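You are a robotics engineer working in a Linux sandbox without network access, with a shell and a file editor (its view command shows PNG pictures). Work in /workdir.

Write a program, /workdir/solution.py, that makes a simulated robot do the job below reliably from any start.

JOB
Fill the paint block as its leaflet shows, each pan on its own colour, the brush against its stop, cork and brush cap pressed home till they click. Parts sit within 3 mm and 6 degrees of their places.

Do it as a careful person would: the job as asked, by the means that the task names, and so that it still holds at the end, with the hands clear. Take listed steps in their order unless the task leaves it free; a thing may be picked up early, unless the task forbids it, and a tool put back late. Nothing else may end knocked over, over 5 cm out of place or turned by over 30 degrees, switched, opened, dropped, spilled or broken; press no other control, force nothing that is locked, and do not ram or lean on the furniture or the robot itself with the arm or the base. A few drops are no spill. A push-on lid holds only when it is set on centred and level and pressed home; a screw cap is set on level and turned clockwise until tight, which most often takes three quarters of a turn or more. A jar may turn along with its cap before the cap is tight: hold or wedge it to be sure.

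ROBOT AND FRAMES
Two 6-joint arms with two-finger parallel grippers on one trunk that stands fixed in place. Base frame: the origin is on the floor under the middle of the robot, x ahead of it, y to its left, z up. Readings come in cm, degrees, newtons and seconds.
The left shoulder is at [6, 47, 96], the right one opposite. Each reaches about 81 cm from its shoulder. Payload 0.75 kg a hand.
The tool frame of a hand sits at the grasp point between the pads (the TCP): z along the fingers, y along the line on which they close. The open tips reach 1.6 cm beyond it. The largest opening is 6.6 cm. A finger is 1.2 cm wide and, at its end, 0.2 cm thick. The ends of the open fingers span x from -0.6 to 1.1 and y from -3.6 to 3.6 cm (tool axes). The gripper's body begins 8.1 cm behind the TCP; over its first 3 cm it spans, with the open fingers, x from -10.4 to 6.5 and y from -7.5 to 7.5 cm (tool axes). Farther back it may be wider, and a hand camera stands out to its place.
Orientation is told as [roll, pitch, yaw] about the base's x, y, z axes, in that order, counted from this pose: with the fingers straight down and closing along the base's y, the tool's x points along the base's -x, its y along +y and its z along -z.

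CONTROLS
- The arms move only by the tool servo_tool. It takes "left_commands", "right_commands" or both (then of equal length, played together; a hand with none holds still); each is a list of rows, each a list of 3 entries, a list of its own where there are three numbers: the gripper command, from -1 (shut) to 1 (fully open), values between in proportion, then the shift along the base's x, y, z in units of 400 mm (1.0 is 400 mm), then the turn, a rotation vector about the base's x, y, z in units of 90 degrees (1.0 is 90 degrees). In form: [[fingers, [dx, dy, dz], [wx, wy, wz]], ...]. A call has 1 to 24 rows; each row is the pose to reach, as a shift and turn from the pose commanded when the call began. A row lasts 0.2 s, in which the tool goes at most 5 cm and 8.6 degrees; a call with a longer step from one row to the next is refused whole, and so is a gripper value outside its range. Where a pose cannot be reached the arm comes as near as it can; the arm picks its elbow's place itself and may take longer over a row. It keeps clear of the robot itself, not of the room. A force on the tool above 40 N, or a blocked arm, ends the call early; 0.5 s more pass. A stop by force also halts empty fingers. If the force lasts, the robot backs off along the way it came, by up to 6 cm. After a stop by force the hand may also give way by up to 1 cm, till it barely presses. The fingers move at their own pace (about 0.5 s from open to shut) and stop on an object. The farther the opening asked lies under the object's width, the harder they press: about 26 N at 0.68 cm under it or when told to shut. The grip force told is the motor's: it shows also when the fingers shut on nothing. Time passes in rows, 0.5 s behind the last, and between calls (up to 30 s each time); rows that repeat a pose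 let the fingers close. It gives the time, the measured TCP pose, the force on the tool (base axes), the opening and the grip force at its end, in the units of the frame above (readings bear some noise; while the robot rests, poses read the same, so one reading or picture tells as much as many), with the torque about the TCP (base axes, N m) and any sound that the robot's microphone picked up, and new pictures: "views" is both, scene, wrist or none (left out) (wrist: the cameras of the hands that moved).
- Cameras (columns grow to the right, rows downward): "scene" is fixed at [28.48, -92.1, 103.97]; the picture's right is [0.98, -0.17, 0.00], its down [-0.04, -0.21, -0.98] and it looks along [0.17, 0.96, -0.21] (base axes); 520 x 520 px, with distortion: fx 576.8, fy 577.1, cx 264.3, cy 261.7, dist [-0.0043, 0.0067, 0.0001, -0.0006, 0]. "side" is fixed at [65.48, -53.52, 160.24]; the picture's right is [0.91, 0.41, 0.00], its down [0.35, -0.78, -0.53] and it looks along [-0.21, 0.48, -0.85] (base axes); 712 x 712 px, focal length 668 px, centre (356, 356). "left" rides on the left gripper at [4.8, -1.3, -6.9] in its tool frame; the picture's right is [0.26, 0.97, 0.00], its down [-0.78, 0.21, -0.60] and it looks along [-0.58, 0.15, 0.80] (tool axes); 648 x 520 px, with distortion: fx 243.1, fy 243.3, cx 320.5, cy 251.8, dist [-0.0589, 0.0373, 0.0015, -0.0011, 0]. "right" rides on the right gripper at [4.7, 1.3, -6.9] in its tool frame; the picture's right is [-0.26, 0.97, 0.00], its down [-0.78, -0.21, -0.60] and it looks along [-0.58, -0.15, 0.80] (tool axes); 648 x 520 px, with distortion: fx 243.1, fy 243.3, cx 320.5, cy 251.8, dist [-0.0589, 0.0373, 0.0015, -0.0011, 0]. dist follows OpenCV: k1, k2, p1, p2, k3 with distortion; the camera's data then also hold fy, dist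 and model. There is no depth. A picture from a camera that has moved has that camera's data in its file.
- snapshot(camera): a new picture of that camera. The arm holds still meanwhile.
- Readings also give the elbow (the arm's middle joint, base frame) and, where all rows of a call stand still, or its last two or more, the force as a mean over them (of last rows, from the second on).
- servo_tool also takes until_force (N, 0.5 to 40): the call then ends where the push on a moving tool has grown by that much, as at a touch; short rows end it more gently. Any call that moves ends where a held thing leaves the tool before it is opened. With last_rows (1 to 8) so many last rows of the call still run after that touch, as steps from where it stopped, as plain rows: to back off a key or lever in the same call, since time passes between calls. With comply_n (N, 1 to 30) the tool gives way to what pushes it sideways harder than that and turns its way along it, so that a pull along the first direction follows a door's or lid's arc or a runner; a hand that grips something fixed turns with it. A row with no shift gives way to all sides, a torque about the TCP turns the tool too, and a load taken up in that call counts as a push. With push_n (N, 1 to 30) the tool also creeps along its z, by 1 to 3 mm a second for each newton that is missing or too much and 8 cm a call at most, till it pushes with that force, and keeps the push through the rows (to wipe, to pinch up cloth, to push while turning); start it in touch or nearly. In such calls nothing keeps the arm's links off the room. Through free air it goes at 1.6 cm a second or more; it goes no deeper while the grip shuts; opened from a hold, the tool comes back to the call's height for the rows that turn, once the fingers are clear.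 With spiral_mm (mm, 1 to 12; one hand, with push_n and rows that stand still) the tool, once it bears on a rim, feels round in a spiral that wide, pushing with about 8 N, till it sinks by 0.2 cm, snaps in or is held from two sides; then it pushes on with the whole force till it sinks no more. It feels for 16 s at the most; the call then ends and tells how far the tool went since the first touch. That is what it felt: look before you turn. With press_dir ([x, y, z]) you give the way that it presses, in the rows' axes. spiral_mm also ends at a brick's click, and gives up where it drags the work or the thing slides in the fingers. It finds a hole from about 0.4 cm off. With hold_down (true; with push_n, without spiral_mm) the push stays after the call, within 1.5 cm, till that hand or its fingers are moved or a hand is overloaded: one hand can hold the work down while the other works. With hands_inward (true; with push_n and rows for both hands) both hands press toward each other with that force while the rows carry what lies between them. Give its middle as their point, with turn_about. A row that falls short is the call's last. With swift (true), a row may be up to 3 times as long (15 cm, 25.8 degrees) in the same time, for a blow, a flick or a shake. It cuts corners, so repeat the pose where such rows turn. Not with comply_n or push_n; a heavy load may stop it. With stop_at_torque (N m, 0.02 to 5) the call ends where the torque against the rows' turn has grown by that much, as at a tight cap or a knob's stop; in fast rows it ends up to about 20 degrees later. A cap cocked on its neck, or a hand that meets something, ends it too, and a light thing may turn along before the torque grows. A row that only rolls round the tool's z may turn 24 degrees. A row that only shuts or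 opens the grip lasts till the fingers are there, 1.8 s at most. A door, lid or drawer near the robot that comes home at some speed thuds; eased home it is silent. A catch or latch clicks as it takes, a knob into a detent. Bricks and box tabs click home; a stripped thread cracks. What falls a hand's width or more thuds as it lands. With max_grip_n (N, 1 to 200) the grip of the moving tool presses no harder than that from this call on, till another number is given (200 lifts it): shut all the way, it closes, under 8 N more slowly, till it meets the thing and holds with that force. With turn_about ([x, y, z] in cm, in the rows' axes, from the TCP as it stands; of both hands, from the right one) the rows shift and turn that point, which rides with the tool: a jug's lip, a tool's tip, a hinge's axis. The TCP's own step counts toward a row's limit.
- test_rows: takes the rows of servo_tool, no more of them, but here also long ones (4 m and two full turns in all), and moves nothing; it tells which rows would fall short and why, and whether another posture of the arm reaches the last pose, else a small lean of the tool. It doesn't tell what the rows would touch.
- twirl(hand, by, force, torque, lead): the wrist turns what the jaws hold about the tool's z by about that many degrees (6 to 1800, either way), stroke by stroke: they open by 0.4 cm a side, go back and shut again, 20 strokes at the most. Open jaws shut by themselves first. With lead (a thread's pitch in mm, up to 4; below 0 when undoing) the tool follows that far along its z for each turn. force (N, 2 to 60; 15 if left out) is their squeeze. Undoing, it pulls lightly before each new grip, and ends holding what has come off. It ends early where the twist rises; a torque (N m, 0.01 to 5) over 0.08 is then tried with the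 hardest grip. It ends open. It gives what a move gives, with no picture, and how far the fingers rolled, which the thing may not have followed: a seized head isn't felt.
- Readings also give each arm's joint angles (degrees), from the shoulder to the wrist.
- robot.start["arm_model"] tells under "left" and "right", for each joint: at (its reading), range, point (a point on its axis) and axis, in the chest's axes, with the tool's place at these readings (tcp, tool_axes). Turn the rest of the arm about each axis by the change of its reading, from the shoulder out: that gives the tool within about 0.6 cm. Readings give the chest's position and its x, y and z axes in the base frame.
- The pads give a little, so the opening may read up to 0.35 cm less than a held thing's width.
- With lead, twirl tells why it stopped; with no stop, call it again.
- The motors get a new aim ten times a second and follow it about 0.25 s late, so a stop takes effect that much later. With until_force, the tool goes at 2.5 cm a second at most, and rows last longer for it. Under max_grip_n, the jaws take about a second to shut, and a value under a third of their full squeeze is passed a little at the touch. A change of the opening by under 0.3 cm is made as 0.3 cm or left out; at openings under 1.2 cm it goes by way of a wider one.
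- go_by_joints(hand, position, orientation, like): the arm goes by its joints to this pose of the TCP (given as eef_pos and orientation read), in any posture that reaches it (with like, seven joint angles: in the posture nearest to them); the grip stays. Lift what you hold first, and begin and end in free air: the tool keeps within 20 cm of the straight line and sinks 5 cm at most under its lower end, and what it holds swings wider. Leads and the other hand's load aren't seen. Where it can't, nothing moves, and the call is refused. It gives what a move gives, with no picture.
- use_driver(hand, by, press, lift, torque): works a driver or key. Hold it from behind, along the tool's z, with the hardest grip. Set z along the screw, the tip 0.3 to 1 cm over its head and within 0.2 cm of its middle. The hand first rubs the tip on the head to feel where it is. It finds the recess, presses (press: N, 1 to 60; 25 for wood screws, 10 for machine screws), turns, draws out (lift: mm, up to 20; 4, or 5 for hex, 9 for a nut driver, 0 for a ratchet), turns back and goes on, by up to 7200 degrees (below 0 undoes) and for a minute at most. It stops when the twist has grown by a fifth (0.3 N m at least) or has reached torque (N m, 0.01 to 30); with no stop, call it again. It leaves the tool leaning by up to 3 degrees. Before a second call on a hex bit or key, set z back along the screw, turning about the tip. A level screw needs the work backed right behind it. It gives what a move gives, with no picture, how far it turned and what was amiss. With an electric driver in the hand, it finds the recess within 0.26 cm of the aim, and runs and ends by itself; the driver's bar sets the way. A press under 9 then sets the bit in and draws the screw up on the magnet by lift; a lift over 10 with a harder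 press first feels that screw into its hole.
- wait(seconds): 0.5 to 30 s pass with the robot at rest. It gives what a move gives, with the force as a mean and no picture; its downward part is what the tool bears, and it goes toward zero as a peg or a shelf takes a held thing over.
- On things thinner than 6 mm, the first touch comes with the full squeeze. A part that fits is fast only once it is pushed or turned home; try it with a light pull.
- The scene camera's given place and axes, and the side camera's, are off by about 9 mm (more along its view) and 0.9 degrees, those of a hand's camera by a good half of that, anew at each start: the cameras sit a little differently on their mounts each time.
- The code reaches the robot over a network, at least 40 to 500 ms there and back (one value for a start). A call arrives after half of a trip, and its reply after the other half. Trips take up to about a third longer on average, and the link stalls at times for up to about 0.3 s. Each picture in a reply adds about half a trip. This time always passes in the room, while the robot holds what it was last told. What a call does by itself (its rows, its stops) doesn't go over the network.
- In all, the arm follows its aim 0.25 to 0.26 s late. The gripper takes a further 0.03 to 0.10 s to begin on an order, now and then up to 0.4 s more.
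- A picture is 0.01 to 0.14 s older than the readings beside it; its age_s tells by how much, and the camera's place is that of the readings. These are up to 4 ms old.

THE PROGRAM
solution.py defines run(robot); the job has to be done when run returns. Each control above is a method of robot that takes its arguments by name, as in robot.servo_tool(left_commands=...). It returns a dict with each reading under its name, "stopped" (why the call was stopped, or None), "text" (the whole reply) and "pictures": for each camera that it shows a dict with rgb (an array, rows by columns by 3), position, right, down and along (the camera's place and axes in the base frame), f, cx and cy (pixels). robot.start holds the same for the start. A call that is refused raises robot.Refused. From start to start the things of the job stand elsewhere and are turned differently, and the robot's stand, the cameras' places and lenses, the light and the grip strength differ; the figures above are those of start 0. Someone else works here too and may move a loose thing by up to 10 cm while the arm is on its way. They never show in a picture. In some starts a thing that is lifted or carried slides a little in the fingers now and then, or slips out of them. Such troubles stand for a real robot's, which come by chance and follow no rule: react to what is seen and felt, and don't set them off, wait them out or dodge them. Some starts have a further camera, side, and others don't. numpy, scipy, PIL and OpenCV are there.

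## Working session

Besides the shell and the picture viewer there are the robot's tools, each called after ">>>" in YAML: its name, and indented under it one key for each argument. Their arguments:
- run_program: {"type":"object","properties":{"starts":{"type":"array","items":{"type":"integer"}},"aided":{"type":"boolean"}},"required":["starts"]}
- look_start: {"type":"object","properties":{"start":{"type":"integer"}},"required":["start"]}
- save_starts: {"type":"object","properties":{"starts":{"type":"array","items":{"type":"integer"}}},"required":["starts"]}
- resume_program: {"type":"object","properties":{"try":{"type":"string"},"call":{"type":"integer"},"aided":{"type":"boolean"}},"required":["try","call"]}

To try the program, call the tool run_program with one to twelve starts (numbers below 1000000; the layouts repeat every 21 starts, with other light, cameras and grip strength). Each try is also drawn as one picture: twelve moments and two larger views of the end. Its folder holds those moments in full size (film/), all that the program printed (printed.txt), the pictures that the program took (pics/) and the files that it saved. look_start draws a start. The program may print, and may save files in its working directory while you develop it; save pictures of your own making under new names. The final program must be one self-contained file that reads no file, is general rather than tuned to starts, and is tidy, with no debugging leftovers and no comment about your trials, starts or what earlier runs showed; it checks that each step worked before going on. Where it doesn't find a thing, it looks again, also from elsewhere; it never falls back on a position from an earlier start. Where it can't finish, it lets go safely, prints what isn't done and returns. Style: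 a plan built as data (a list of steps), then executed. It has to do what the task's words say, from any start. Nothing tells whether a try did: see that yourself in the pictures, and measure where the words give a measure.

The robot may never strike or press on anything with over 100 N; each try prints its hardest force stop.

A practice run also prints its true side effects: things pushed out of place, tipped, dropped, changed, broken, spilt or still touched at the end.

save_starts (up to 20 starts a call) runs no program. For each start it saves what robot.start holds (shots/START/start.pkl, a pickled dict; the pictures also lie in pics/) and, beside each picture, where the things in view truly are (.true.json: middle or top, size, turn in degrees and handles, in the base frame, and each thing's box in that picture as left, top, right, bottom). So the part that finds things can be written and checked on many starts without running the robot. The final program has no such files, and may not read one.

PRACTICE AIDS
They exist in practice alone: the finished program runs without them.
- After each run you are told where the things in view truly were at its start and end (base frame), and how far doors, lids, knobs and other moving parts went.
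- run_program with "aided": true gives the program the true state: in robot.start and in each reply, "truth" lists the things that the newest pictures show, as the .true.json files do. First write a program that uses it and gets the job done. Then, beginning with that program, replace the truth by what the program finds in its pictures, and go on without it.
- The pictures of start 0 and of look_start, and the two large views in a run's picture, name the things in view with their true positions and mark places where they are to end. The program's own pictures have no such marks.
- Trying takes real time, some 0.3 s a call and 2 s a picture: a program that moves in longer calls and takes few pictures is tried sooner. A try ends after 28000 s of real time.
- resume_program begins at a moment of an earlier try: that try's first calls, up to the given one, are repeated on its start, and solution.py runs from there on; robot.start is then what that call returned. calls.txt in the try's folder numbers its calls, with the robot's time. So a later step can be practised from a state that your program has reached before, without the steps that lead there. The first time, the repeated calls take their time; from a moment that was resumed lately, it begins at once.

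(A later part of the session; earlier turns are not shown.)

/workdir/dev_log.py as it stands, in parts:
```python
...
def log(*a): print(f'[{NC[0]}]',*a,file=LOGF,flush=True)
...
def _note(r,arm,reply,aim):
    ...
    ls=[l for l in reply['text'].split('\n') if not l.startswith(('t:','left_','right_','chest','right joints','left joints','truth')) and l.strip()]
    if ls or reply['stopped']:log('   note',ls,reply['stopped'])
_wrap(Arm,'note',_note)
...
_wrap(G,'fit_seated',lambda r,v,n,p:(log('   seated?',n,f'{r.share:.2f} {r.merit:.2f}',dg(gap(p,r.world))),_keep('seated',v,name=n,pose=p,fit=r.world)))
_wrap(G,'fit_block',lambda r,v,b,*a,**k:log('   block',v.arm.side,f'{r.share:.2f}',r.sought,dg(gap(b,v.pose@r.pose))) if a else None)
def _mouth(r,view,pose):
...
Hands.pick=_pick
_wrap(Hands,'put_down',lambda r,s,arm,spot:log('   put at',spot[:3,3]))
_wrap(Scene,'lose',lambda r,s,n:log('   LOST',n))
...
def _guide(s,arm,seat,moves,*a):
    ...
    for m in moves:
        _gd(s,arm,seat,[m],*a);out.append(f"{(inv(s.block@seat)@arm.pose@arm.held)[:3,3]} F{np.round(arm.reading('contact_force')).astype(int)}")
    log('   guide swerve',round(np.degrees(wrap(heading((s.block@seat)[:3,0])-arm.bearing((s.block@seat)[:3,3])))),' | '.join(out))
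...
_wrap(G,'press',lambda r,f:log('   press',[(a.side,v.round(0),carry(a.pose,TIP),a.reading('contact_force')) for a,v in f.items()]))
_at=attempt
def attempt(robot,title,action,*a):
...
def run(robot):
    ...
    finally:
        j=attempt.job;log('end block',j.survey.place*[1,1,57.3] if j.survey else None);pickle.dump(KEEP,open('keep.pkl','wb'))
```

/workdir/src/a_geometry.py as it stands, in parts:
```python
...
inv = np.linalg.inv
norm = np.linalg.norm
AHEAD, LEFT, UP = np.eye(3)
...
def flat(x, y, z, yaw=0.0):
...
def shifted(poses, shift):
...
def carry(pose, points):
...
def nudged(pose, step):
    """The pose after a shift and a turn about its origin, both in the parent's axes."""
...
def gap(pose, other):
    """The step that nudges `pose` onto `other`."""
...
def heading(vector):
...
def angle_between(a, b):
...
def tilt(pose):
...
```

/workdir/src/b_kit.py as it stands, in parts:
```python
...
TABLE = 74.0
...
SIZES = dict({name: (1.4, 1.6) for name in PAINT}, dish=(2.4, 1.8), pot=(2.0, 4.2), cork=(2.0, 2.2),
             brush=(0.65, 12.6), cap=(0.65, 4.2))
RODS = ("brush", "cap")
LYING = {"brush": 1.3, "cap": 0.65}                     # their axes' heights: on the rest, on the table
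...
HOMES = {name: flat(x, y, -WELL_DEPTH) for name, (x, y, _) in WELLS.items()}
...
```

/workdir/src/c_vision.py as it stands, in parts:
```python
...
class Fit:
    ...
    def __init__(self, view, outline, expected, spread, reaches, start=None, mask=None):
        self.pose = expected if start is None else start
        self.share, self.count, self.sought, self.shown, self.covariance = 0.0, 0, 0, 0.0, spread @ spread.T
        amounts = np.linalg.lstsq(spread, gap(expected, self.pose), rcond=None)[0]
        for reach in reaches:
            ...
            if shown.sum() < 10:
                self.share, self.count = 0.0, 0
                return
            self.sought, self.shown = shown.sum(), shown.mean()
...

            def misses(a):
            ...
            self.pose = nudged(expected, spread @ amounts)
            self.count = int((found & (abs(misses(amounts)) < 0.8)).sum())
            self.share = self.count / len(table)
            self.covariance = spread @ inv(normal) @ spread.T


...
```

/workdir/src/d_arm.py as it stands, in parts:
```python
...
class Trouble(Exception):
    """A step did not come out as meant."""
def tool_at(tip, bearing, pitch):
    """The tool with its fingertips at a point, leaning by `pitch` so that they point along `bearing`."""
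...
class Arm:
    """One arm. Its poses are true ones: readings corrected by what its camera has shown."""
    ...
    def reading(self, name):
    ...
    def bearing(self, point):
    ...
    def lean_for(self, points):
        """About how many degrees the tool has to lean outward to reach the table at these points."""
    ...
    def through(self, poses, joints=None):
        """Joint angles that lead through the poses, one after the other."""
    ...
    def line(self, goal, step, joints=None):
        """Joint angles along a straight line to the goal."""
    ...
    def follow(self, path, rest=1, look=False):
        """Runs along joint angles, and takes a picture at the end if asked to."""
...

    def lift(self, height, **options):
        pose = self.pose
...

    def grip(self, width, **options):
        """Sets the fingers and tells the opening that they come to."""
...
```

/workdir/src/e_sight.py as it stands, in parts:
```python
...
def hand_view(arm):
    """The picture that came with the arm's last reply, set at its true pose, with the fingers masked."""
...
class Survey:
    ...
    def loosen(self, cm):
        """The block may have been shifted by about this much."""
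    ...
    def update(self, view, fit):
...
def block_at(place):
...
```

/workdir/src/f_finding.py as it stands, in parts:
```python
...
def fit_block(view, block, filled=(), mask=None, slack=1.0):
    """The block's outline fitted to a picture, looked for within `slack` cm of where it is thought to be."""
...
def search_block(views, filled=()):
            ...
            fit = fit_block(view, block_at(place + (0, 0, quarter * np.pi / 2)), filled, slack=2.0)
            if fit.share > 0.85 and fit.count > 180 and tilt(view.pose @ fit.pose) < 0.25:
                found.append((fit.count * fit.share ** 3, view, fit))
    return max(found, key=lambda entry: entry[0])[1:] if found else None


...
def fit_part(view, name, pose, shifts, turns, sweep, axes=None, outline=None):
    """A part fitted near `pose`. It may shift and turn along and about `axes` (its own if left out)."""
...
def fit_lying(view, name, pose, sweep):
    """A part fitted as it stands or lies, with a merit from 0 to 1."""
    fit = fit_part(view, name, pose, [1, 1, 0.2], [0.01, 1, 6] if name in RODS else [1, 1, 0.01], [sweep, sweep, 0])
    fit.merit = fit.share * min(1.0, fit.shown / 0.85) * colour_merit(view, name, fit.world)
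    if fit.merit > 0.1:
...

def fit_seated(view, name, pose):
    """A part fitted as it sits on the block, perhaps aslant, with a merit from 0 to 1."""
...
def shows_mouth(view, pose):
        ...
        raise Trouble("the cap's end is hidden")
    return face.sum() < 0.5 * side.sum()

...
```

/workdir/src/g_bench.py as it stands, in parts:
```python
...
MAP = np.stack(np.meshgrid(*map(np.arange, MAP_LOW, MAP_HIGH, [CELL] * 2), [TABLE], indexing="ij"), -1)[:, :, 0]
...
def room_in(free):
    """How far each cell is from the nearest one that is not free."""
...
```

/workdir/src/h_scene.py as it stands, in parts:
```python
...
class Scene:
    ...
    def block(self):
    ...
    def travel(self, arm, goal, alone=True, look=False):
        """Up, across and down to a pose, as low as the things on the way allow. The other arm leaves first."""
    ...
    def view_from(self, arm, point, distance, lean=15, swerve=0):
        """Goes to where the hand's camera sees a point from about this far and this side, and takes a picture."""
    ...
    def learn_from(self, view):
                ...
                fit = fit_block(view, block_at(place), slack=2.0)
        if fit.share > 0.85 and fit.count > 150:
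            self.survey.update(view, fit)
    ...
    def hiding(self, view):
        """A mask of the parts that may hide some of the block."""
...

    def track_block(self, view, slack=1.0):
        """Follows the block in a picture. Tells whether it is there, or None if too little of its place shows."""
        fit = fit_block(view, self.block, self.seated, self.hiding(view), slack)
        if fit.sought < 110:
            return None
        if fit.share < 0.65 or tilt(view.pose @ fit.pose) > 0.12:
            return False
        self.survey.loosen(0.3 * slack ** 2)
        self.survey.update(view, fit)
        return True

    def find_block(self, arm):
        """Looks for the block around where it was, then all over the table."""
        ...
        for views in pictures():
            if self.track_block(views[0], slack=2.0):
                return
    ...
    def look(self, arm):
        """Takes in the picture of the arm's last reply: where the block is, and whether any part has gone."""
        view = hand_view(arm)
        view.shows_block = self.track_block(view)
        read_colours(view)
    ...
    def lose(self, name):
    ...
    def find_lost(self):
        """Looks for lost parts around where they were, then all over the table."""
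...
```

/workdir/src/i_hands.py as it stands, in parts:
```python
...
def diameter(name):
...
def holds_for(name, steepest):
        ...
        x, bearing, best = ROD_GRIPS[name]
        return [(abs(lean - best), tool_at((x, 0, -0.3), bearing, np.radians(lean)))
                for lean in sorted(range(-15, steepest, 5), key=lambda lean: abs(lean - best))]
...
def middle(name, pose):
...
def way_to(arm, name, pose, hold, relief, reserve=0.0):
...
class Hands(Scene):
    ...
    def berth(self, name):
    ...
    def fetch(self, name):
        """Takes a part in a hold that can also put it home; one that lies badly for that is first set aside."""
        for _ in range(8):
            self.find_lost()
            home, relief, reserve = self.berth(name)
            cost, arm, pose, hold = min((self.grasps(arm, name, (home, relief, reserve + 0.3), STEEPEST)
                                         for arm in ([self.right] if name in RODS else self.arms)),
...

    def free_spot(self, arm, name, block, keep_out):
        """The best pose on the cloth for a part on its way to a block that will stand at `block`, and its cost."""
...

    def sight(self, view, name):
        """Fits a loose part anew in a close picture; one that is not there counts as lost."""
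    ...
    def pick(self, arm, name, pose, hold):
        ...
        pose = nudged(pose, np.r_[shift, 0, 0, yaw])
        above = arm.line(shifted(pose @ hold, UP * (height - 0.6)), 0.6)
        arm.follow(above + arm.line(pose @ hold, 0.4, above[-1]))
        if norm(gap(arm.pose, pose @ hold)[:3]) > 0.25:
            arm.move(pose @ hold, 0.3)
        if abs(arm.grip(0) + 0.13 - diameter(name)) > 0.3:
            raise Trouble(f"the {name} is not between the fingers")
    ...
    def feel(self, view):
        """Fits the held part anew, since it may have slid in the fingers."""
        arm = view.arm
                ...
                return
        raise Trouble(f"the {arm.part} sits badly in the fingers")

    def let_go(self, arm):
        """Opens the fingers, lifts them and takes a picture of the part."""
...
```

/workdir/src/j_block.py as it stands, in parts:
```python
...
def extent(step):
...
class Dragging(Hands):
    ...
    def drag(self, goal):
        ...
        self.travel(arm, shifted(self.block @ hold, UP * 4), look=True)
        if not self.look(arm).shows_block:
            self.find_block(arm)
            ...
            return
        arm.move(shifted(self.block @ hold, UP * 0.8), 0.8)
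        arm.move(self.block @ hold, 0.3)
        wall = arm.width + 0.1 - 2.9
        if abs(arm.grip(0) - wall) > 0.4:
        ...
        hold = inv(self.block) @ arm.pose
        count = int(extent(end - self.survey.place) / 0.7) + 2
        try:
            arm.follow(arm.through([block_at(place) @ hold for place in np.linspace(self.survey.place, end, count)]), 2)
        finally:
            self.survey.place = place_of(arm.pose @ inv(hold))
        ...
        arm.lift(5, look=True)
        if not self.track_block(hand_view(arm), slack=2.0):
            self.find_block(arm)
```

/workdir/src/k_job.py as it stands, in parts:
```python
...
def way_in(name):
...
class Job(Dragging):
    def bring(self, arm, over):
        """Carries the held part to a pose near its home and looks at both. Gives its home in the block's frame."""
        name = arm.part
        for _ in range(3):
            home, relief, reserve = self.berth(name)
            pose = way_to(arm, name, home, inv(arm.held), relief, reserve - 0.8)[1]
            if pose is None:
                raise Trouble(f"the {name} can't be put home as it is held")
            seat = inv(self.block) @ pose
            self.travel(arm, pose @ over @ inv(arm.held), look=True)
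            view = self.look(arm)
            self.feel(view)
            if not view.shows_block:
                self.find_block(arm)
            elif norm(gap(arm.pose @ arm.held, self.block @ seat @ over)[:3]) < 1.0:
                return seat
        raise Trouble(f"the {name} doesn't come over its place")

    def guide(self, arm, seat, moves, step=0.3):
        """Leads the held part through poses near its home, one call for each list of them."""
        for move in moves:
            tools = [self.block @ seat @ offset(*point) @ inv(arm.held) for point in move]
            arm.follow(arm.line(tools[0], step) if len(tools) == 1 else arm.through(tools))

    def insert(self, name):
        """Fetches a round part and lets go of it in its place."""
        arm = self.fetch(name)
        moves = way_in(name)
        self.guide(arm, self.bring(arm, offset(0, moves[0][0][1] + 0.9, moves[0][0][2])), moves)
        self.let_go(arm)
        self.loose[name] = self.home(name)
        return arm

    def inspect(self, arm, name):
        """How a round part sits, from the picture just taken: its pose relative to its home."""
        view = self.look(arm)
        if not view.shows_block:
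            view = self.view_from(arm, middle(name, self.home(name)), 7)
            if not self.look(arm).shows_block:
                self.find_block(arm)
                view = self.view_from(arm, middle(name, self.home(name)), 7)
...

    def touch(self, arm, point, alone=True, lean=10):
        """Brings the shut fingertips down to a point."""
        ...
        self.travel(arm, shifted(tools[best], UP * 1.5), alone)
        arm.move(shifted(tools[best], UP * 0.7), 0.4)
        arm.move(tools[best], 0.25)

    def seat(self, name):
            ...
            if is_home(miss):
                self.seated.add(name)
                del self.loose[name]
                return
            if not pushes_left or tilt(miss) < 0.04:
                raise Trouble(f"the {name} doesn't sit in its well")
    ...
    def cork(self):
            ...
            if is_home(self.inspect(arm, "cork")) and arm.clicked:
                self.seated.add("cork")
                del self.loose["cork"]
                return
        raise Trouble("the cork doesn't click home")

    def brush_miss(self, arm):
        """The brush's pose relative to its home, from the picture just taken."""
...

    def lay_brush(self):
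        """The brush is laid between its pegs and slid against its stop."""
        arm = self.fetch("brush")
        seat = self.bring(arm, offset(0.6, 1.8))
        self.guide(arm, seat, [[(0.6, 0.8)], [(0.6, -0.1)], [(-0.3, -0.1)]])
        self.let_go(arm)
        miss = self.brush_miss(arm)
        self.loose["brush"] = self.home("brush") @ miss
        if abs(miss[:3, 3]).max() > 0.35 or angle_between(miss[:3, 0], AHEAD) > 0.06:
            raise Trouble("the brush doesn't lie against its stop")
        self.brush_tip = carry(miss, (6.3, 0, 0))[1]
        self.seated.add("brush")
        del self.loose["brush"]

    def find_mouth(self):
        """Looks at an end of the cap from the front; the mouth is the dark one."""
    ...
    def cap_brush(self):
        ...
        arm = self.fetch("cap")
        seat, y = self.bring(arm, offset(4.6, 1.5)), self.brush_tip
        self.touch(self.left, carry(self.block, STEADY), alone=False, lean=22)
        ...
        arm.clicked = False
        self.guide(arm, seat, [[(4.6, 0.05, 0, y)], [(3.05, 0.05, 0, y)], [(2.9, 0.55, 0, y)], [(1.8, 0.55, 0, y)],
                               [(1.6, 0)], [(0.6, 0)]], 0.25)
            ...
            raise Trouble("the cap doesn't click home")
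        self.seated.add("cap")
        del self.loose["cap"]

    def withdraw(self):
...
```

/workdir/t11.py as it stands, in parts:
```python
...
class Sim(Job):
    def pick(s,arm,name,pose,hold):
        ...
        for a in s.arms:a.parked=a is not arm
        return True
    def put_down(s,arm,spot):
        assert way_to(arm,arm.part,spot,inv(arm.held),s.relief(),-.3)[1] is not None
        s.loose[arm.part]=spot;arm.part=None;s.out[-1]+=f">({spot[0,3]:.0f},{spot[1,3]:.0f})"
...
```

View /workdir/my/g1.png

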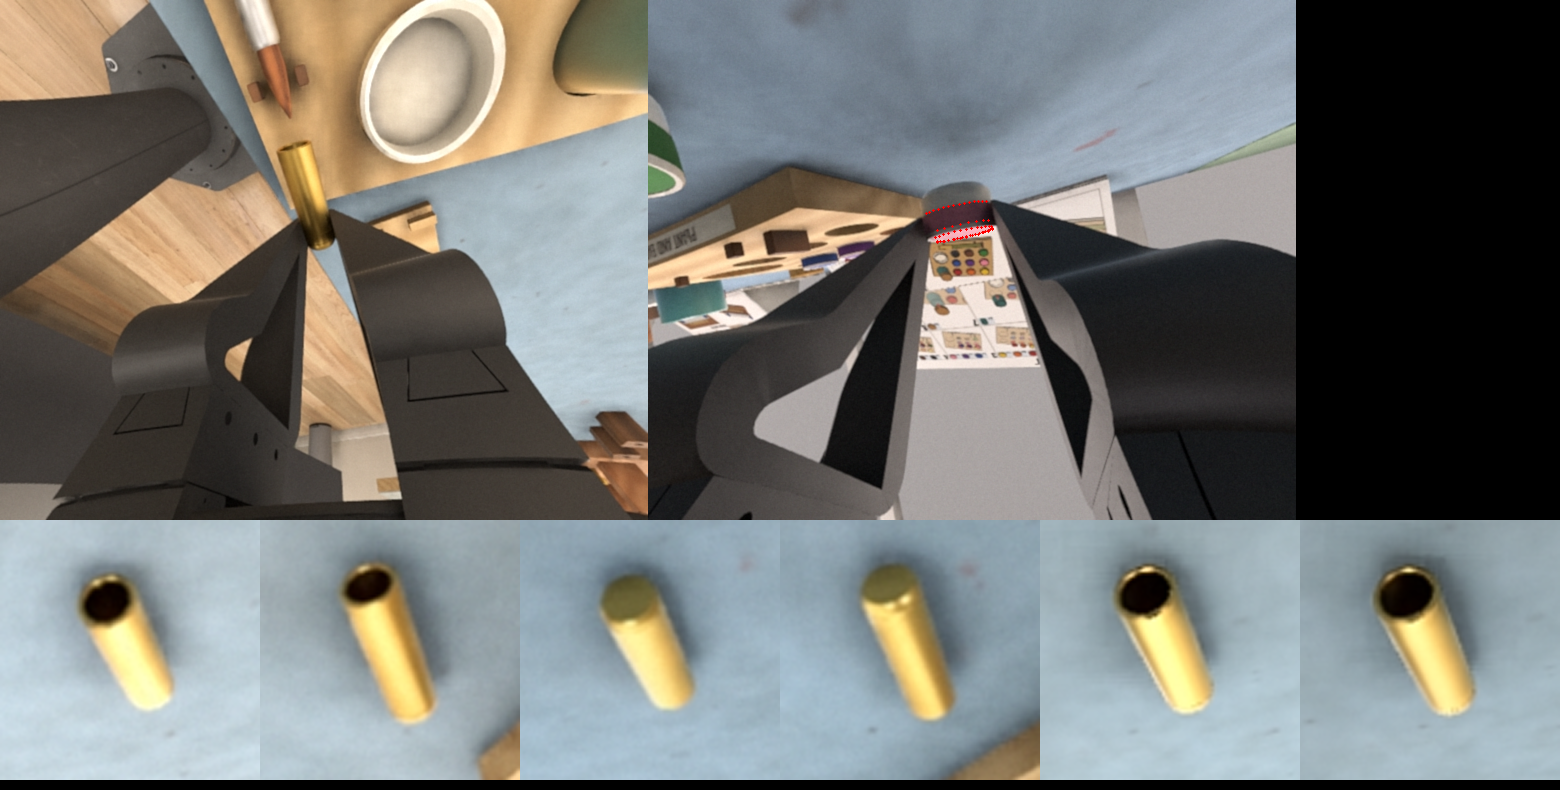

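```bash
cd /workdir && cat > ed.py <<'E'
def sub(p,*pairs):
    p='/workdir/src/'+p;s=open(p).read()
    for a,b in zip(pairs[::2],pairs[1::2]):
        assert s.count(a)==1,(p,s.count(a),a)
        s=s.replace(a,b)
    open(p,'w').write(s)
def between(p,a,b,new):
    p='/workdir/src/'+p;s=open(p).read();i=s.index(a);j=s.index(b,i) if b else len(s)
    open(p,'w').write(s[:i]+new+s[j:])
E
python - <<'E'
from ed import *
sub('c_vision.py','''        self.share, self.count, self.sought, self.shown, self.covariance = 0.0, 0, 0, 0.0, spread @ spread.T
''','''        self.covariance = spread @ spread.T
        self.sought, self.shown = 0, 0.0                # the outline's points in view, as a number and a share
        self.share = self.loose_share = 0.0             # the share of those with an edge right on them, or near
''','''                self.share, self.count = 0.0, 0
''','''                self.share = self.loose_share = 0.0
''','''            self.count = int((found & (abs(misses(amounts)) < 0.8)).sum())
            self.share = self.count / len(table)
''','''            self.share, self.loose_share = [np.mean(found & (abs(misses(amounts)) < most)) for most in (0.8, 1.6)]
''')
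sub('f_finding.py','fit.share > 0.85 and fit.count > 180 and','fit.loose_share > 0.85 and fit.sought > 180 and','fit.count * fit.share ** 3','fit.sought * fit.share ** 4',
'face.sum() < 0.5 * side.sum()','face.sum() < 0.17 * side.sum()',
'''    fit = fit_part(view, name, pose, [1, 1, 0.2], [0.01, 1, 6] if name in RODS else [1, 1, 0.01], [sweep, sweep, 0])
''','''    pose = flat(*pose[:2, 3], TABLE + LYING.get(name, 0.0), heading(pose[:3, 0]))
    fit = fit_part(view, name, pose, [1, 1, {"brush": 0.3, "cap": 0.04}.get(name, 0.15)],
                   [0.01, 1, 6] if name in RODS else [1, 1, 0.01], [sweep, sweep, 0])
''')
sub('h_scene.py','fit.share > 0.85 and fit.count > 150','fit.share > 0.85 and fit.sought > 160')
between('h_scene.py','    def track_block','    def find_block','''    def track_block(self, view, slack=1.0):
        """Follows the block in a picture. Gives its pose as seen from there, or None if it doesn't show."""
        fit = fit_block(view, self.block, self.seated, self.hiding(view), slack)
        if fit.sought < 45 * slack ** 2 or fit.loose_share < 0.7 or tilt(view.pose @ fit.pose) > 0.12:
            return None
        self.survey.loosen(0.3 * slack ** 2)
        self.survey.update(view, fit)
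        expected, spread = inv(view.pose) @ self.block, np.diag([0.25] * 3 + [0.012] * 3) ** 2
        return view.pose @ nudged(expected, spread @ inv(spread + 4 * fit.covariance) @ gap(expected, fit.pose))

''')
sub('h_scene.py','if self.track_block(views[0], slack=2.0):','if self.track_block(views[0], slack=2.0) is not None:','view.shows_block = self.track_block(view)','view.block = self.track_block(view)')
sub('j_block.py','if not self.look(arm).shows_block:','if self.look(arm).block is None:','if not self.track_block(hand_view(arm), slack=2.0):','if self.track_block(hand_view(arm), slack=2.0) is None:',
'''        arm.move(shifted(self.block @ hold, UP * 0.8), 0.8)
        arm.move(self.block @ hold, 0.3)
''','''        arm.descend(self.block @ hold, 0.8)
''',
'''        count = int(extent(end - self.survey.place) / 0.7) + 2
        try:
            arm.follow(arm.through([block_at(place) @ hold for place in np.linspace(self.survey.place, end, count)]), 2)
''','''        count = int(extent(end - self.survey.place) / 0.7) + 2
        try:
            arm.follow(arm.through([block_at(place) @ hold for place in np.linspace(self.survey.place, end, count)]), 2)
''')
sub('d_arm.py','''    def lift(self''','''    def descend(self, goal, pause):
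        """Comes down on a pose, with a pause at a height over it to set the aim right."""
        above = shifted(goal, UP * pause)
        self.move(above, 0.6)
        if norm(gap(self.pose, above)[:2]) > 0.3:
            self.move(above, 0.3)
        self.move(goal, 0.35)

    def lift(self''')
between('i_hands.py','    def free_spot','    def sight','''    def free_spots(self, arm, name, near, block, keep_out=np.False_):
        """Poses on the cloth, with costs, for a part on its way to a block that will stand at `block`."""
        radius = SIZES[name][1] / 2 + 0.3 if name in RODS else SIZES[name][0]
        room = room_in(self.bench.cloth & (self.relief(name) == 0) & ~keep_out) - radius
        takers, home = [self.right] if name in RODS else self.arms, (block @ HOMES[name])[:3, 3]
        onward = np.min([np.maximum(each.lean_for(MAP) - 12, 0) + 3 * max(each.lean_for(home) - 18, 0)
                         for each in takers], axis=0)
        costs = (onward + 0.5 * arm.lean_for(MAP) + 12 * np.maximum(2.6 - room, 0)
                 + 0.3 * norm(MAP - near, axis=-1) + np.where(room < 1.3, np.inf, 0))
        for _ in range(6):
            if costs.min() < np.inf:
                point = MAP[np.unravel_index(costs.argmin(), costs.shape)] + UP * (0.65 if name in RODS else 0)
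                yield costs.min(), flat(*point, arm.bearing(point) + (np.pi if name == "brush" else 0))
                costs[norm(MAP - point, axis=-1) < 4] = np.inf

    def set_aside(self, name, block, keep_out=np.False_):
        """Moves a part to a free spot that is easy to reach."""
        options, point = [], self.loose[name][:3, 3]
        for arm in self.arms:
            for cost, spot in self.free_spots(arm, name, point, block, keep_out) if arm.lean_for(point) < 58 else ():
                grasp = self.grasps(arm, name, (spot, self.relief(name), 0.5), 54)
                if grasp[0] < np.inf:
                    options.append((cost + grasp[0], *grasp[1:], spot))
                    break
        if not options:
            raise Trouble(f"the {name} is out of reach")
        _, arm, pose, hold, spot = min(options, key=lambda option: option[0])
        if self.pick(arm, name, pose, hold):
            self.put_down(arm, [spot])

''')
sub('i_hands.py','''        above = arm.line(shifted(pose @ hold, UP * (height - 0.6)), 0.6)
        arm.follow(above + arm.line(pose @ hold, 0.4, above[-1]))
        if norm(gap(arm.pose, pose @ hold)[:3]) > 0.25:
            arm.move(pose @ hold, 0.3)
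''','''        arm.descend(pose @ hold, height - 0.6)
''','''        """Fits the held part anew, since it may have slid in the fingers."""''','''        """Fits the held part anew, since it may have slid in the fingers, and tells whether that worked."""''',
'''                return
        raise Trouble(f"the {arm.part} sits badly in the fingers")
''','''                return True
        return False
''','(home, relief, reserve + 0.3)','(home, relief, reserve)',"tool_at((x, 0, -0.3), bearing","tool_at((x, 0, -0.27), bearing",
'''            self.find_lost()
            home, relief''','''            self.find_lost()
            home, relief''')
between('i_hands.py','    def put_down','XXXX' and None,'''    def put_down(self, arm, spots):
        """Sets the held part down on the first of these spots that the hand can get to."""
        name, relief = arm.part, self.relief()
        poses = (way_to(arm, name, spot, inv(arm.held), relief, -0.8)[1] for spot in spots)
        pose = next((pose for pose in poses if pose is not None), None)
        if pose is None:
            raise Trouble(f"there is no room to put the {name} down")
        self.travel(arm, shifted(pose, UP * 1.2) @ inv(arm.held), look=True)
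        self.feel(self.look(arm))
        arm.move(shifted(pose, -UP * 0.1) @ inv(arm.held), 0.3)
        self.let_go(arm)
        self.sight(self.look(arm), name)

    def recover(self):
        """After a trouble: frees and lifts the hands, and sets down what one of them still holds."""
        for arm in sorted(self.arms, key=lambda arm: arm.part is not None):
            if arm.parked:
                continue
            if arm.part and abs(arm.reading("grip_width") + 0.13 - diameter(arm.part)) > 0.4:
                self.lost[arm.part], arm.part = arm.pose @ arm.held, None
            if not arm.part and arm.width == 0 and arm.reading("grip_width") > 0.5:
                arm.grip(arm.reading("grip_width") + 1.3)
            arm.lift(2.5)
            if arm.part:
                self.put_down(arm, (spot for _, spot in self.free_spots(arm, arm.part, arm.pose[:3, 3], self.block)))
''')
sub('i_hands.py','''        for _ in range(8):
            self.find_lost()
''','''        if any(arm.part for arm in self.arms):
            raise Trouble("a hand is not free")
        for _ in range(8):
            self.find_lost()
''')
between('k_job.py','    def bring','    def touch','''    def bring(self, arm, over):
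        """Carries the held part to a pose near its home and looks at both. Gives its home as seen from there."""
        name = arm.part
        for _ in range(3):
            home, relief, reserve = self.berth(name)
            pose = way_to(arm, name, home, inv(arm.held), relief - 0.2, reserve - 1.25)[1]
            if pose is None:
                raise Trouble(f"the {name} can't be put home as it is held")
            seat = inv(self.block) @ pose
            self.travel(arm, pose @ over @ inv(arm.held), look=True)
            view = self.look(arm)
            if not self.feel(view):
                raise Trouble(f"the {name} sits badly in the fingers")
            if view.block is None:
                self.find_block(arm)
            elif norm(gap(arm.pose @ arm.held, view.block @ seat @ over)[:3]) < 1.2:
                return view.block @ seat
        raise Trouble(f"the {name} doesn't come over its place")

    def guide(self, arm, home, moves, step=0.3):
        """Leads the held part through poses near its home, one call for each list of them."""
        for move in moves:
            tools = [home @ offset(*point) @ inv(arm.held) for point in move]
            arm.follow(arm.line(tools[0], step) if len(tools) == 1 else arm.through(tools))

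    def insert(self, name):
        """Fetches a round part and lets go of it in its place."""
        arm = self.fetch(name)
        moves = way_in(name)
        self.guide(arm, self.bring(arm, offset(0, moves[0][0][1] + 0.9, moves[0][0][2])), moves)
        self.let_go(arm)
        return arm

    def inspect(self, arm, name):
        """How a part sits: its pose relative to its home, from the picture just taken or else from a new one."""
        self.loose[name] = self.home(name)
        view = self.look(arm)
        if view.block is None:
            self.find_block(arm)
            self.loose[name] = self.home(name)
            self.view_from(arm, middle(name, self.home(name)), 7)
            view = self.look(arm)
        home = (self.block if view.block is None else view.block) @ HOMES[name]
        fit = fit_seated(view, name, home)
        if fit.merit < 0.3:
            self.lose(name)
            raise Trouble(f"the {name} is not in its place")
        self.loose[name] = fit.world
        return inv(home) @ fit.world

    def settle_in(self, name):
        self.seated.add(name)
        del self.loose[name]

''')
sub('k_job.py','''                self.seated.add(name)
                del self.loose[name]
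                return
            if not''','''                return self.settle_in(name)
            if not''','''                self.seated.add("cork")
                del self.loose["cork"]
                return
''','''                return self.settle_in("cork")
''','''        arm.move(shifted(tools[best], UP * 0.7), 0.4)
        arm.move(tools[best], 0.25)
''','''        arm.descend(tools[best], 0.7)
''')
between('k_job.py','    def brush_miss','    def find_mouth','''    def lay_brush(self):
        """The brush is laid between its pegs and slid against its stop."""
        arm = self.fetch("brush")
        home = self.bring(arm, offset(0.6, 1.8))
        self.guide(arm, home, [[(0.6, 0.8)], [(0.6, 0.15)], [(-0.35, 0.15)], [(-0.35, -0.05)]])
        self.let_go(arm)
        miss = self.inspect(arm, "brush")
        if abs(miss[:3, 3]).max() > 0.3 or angle_between(miss[:3, 0], AHEAD) > 0.06:
            raise Trouble("the brush doesn't lie against its stop")
        self.brush_tip = carry(miss, (6.3, 0, 0))[1]
        self.settle_in("brush")

''')
sub('k_job.py','seat, y = self.bring','home, y = self.bring','self.guide(arm, seat, [[(4.6','self.guide(arm, home, [[(4.6','''        self.seated.add("cap")
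        del self.loose["cap"]
''','''        self.settle_in("cap")
''')
s=open('dev_log.py').read()
s=s.replace("(inv(s.block@seat)@arm.pose@arm.held)","(inv(seat)@arm.pose@arm.held)").replace("(s.block@seat)","seat").replace("{r.share:.2f}',r.sought","{r.share:.2f}/{r.loose_share:.2f}',r.sought").replace("lambda r,s,arm,spot:log('   put at',spot[:3,3])","lambda r,s,arm,spot:log('   put down')")
s=s.replace("_at=attempt","""MOVES=[]
_fo=Arm.follow
def _follow(arm,path,*a,**k):
    rec=dict(n=NC[0],side=arm.side,by=[sys._getframe(i).f_code.co_name for i in(1,2,3)],q0=arm.joints,aim0=arm.aim,sag=arm.sag,path=np.array(path),part=arm.part)
    _fo(arm,path,*a,**k);rec.update(q=arm.joints,aim=arm.aim,F=arm.reading('contact_force'),t=arm.reply['t']);MOVES.append(rec)
Arm.follow=_follow
_at=attempt""").replace("pickle.dump(KEEP,open('keep.pkl','wb'))","pickle.dump(KEEP,open('keep.pkl','wb'));pickle.dump(MOVES,open('moves.pkl','wb'))")
s=s.replace("if ls or reply['stopped']","ls=[l for l in ls if not l.startswith('stops so far')]\n    if ls or reply['stopped']")
open('dev_log.py','w').write(s)
E
python build.py && python t11.py 8 10 && python build.py dev_log.py
```

```text
Traceback (most recent call last):
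  File "/workdir/t11.py", line 26, in <module>
    j.draw_block_near();j.out.append('|')
    ~~~~~~~~~~~~~~~~~^^
  File "/workdir/src/j_block.py", line 85, in draw_block_near
    self.set_aside(name, block_at(route[2]), grown(swept_over, 0.5) > 0)
    ~~~~~~~~~~~~~~^^^^^^^^^^^^^^^^^^^^^^^^^^^^^^^^^^^^^^^^^^^^^^^^^^^^^^
  File "/workdir/src/i_hands.py", line 110, in set_aside
    self.put_down(arm, [spot])
    ~~~~~~~~~~~~~^^^^^^^^^^^^^
  File "/workdir/t11.py", line 10, in put_down
    assert way_to(arm,arm.part,spot,inv(arm.held),s.relief(),-.3)[1] is not None
           ~~~~~~^^^^^^^^^^^^^^^^^^^^^^^^^^^^^^^^^^^^^^^^^^^^^^^^
  File "/workdir/src/i_hands.py", line 42, in way_to
    poses = [squared(name, pose, arm.bearing(pose[:3, 3]) + a) for a in np.radians(angles)]
                                             ~~~~^^^^^^^
TypeError: list indices must be integers or slices, not tuple
```

```bash
cd /workdir && ls && wc -l src/*.py && cat build.py ed.py dev_log.py
```

```text
base.py
build.py
dev.py
dev_log.py
e1.py
e10.py
e11.py
e2.py
e3.py
e4.py
e5.py
e6.py
e7.py
e8.py
e9.py
ed.py
g1.py
g2.py
g3.py
g4.py
g5.py
g6.py
g7.py
g8.py
kv.py
lib.py
maps.py
mont.py
my
pics
runs
shots
solution.py
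src
src_v0
start0
sv.py
t1.py
t10.py
t11.py
t2.py
t3.py
t4.py
t5.py
t5b.py
t6.py
t7.py
t8.py
t9.py
v1.py
v2.py
v3.py
v4.py
v5.py
v6.py
v7.py
x1.py
x2.py
x3.py
x4.py
x5.py
x6.py
x7.py
xcommon.py
   95 src/a_geometry.py
   37 src/b_kit.py
  300 src/c_vision.py
  234 src/d_arm.py
   80 src/e_sight.py
  228 src/f_finding.py
   96 src/g_bench.py
  228 src/h_scene.py
  193 src/i_hands.py
  136 src/j_block.py
  181 src/k_job.py
   36 src/l_run.py
 1844 total
import sys,glob
parts=[open(f).read().rstrip('\n') for f in sorted(glob.glob('/workdir/src/*.py'))]
if len(sys.argv)>1:
    parts+= [open(f).read() for f in sys.argv[1:]]
open('/workdir/solution.py','w').write('\n\n\n'.join(parts).rstrip('\n')+'\n')
def sub(p,*pairs):
    p='/workdir/src/'+p;s=open(p).read()
    for a,b in zip(pairs[::2],pairs[1::2]):
        assert s.count(a)==1,(p,s.count(a),a)
        s=s.replace(a,b)
    open(p,'w').write(s)
def between(p,a,b,new):
    p='/workdir/src/'+p;s=open(p).read();i=s.index(a);j=s.index(b,i) if b else len(s)
    open(p,'w').write(s[:i]+new+s[j:])
# development wrapper: logs and saves data
import pickle,time,sys
np.set_printoptions(precision=2,suppress=True,linewidth=200)
def dg(x): return np.r_[x[:3],np.degrees(x[3:])]
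LOGF=open('dev.txt','w');KEEP=[];NC=[0]
def log(*a): print(f'[{NC[0]}]',*a,file=LOGF,flush=True)
def _wrap(owner,name,after):
    f=getattr(owner,name) if not isinstance(owner,dict) else owner[name]
    def g(*a,**k):
        r=f(*a,**k);after(r,*a,**k);return r
    if isinstance(owner,dict):owner[name]=g
    else:setattr(owner,name,g)
G=globals()
def _note(r,arm,reply,aim):
    if getattr(_note,'last',None) is not reply:NC[0]+=1
    _note.last=reply
    ls=[l for l in reply['text'].split('\n') if not l.startswith(('t:','left_','right_','chest','right joints','left joints','truth')) and l.strip()]
    ls=[l for l in ls if not l.startswith('stops so far')]
    if ls or reply['stopped']:log('   note',ls,reply['stopped'])
_wrap(Arm,'note',_note)
def _keep(tag,view,**kw):
    KEEP.append(dict(tag=tag,n=NC[0],pic=dict(rgb=view.rgb.astype(np.uint8),f=view.focal[0],fy=view.focal[1],cx=view.centre[0],cy=view.centre[1],dist=view.dist,right=view.pose[:3,0],down=view.pose[:3,1],along=view.pose[:3,2],position=view.pose[:3,3]),hidden=np.packbits(view.hidden),cloth=getattr(view,'cloth',None),tool=view.tool,**kw))
_wrap(G,'fit_seated',lambda r,v,n,p:(log('   seated?',n,f'{r.share:.2f} {r.merit:.2f}',dg(gap(p,r.world))),_keep('seated',v,name=n,pose=p,fit=r.world)))
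_wrap(G,'fit_block',lambda r,v,b,*a,**k:log('   block',v.arm.side,f'{r.share:.2f}/{r.loose_share:.2f}',r.sought,dg(gap(b,v.pose@r.pose))) if a else None)
def _mouth(r,view,pose):
    face=colour_at(view,carry(pose,0.25*ring(8)[:,[2,0,1]]-2.1*AHEAD));side=colour_at(view,carry(pose,strip(-1.5,1.5)))
    log('   mouth',r,face,side,pose[:3,3],np.degrees(heading(pose[:3,0])));_keep('mouth',view,pose=pose,result=r)
_wrap(G,'shows_mouth',_mouth)
_fp=fit_part
def fit_part(view,name,pose,*a,**k):
    r=_fp(view,name,pose,*a,**k);c=sys._getframe(1).f_code.co_name
    if c in('feel','brush_miss'):
        d=gap(pose,r.world);log('  ',c,name,f'{r.share:.2f}',dg(np.r_[pose[:3,:3].T@d[:3],pose[:3,:3].T@d[3:]]))
        if r.share<.7 or name in RODS:_keep(c,view,name=name,pose=pose,fit=r.world)
    return r
_fl=fit_lying
def fit_lying(view,name,pose,sweep):
    r=_fl(view,name,pose,sweep)
    if sys._getframe(1).f_code.co_name=='sight':
        log('   sight',name,f'{r.share:.2f} {r.merit:.2f}',r.world[:3,3],dg(gap(pose,r.world)))
        if r.merit<.45:_keep('sight',view,name=name,pose=pose,fit=r.world)
    return r
_pk=Hands.pick
def _pick(s,arm,name,pose,hold):
    log('pick',name,arm.side,'at',pose[:3,3],'lean',round(np.degrees(tilt(hold@frame(FINGERS_DOWN)))),'swerve',round(np.degrees(wrap(heading(pose[:3,0])-arm.bearing(pose[:3,3])))))
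    r=_pk(s,arm,name,pose,hold);log('   picked',r,arm.reading('grip_width'),dg(gap(inv(hold),arm.held)) if r else '');return r
Hands.pick=_pick
_wrap(Hands,'put_down',lambda r,s,arm,spot:log('   put down'))
_wrap(Scene,'lose',lambda r,s,n:log('   LOST',n))
_wrap(Scene,'recognise',lambda r,s,v:(log('   recognise; still lost',list(s.lost)),[_keep('search',x,lost=list(s.lost)) for x in v]))
_wrap(Scene,'find_block',lambda r,s,a:log('   FOUND BLOCK',s.survey.place))
_wrap(Dragging,'best_route',lambda r,s:log('route',(r[0]*[1,1,57.3]).round(1).tolist(),r[1]))
_wrap(Dragging,'best_stroke',lambda r,s,g:log('stroke',r[0].side,r[1][:3,3],'lean',round(np.degrees(tilt(r[1]@frame(FINGERS_DOWN)))),r[2].round(1),r[3]*[1,1,57.3]))
_gd=Job.guide
def _guide(s,arm,seat,moves,*a):
    out=[]
    for m in moves:
        _gd(s,arm,seat,[m],*a);out.append(f"{(inv(seat)@arm.pose@arm.held)[:3,3]} F{np.round(arm.reading('contact_force')).astype(int)}")
    log('   guide swerve',round(np.degrees(wrap(heading(seat[:3,0])-arm.bearing(seat[:3,3])))),' | '.join(out))
Job.guide=_guide
_wrap(G,'press',lambda r,f:log('   press',[(a.side,v.round(0),carry(a.pose,TIP),a.reading('contact_force')) for a,v in f.items()]))
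MOVES=[]
_fo=Arm.follow
def _follow(arm,path,*a,**k):
    rec=dict(n=NC[0],side=arm.side,by=[sys._getframe(i).f_code.co_name for i in(1,2,3)],q0=arm.joints,aim0=arm.aim,sag=arm.sag,path=np.array(path),part=arm.part)
    _fo(arm,path,*a,**k);rec.update(q=arm.joints,aim=arm.aim,F=arm.reading('contact_force'),t=arm.reply['t']);MOVES.append(rec)
Arm.follow=_follow
_at=attempt
def attempt(robot,title,action,*a):
    log('==',title,'t',round(time.process_time()))
    def act(*a):
        if a:attempt.job=a[0]
        try:action(*a)
        except Exception as e:
            import traceback;log('TROUBLE',e,[f.name for f in traceback.extract_tb(e.__traceback__)]);raise
    r=_at(robot,title,act,*a)
    if title.startswith('look over') and r:
        j=a[0];log('block',j.survey.place*[1,1,57.3],'front',j.bench.front,{n:p[:2,3].round(1).tolist() for n,p in j.loose.items()},list(j.lost))
        pickle.dump((j.survey.place,j.loose,j.bench.__dict__,[x.errors for x in j.arms],robot.start),open('state.pkl','wb'))
    return r
_run=run
def run(robot):
    try:_run(robot)
    finally:
        j=attempt.job;log('end block',j.survey.place*[1,1,57.3] if j.survey else None);pickle.dump(KEEP,open('keep.pkl','wb'));pickle.dump(MOVES,open('moves.pkl','wb'))
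```

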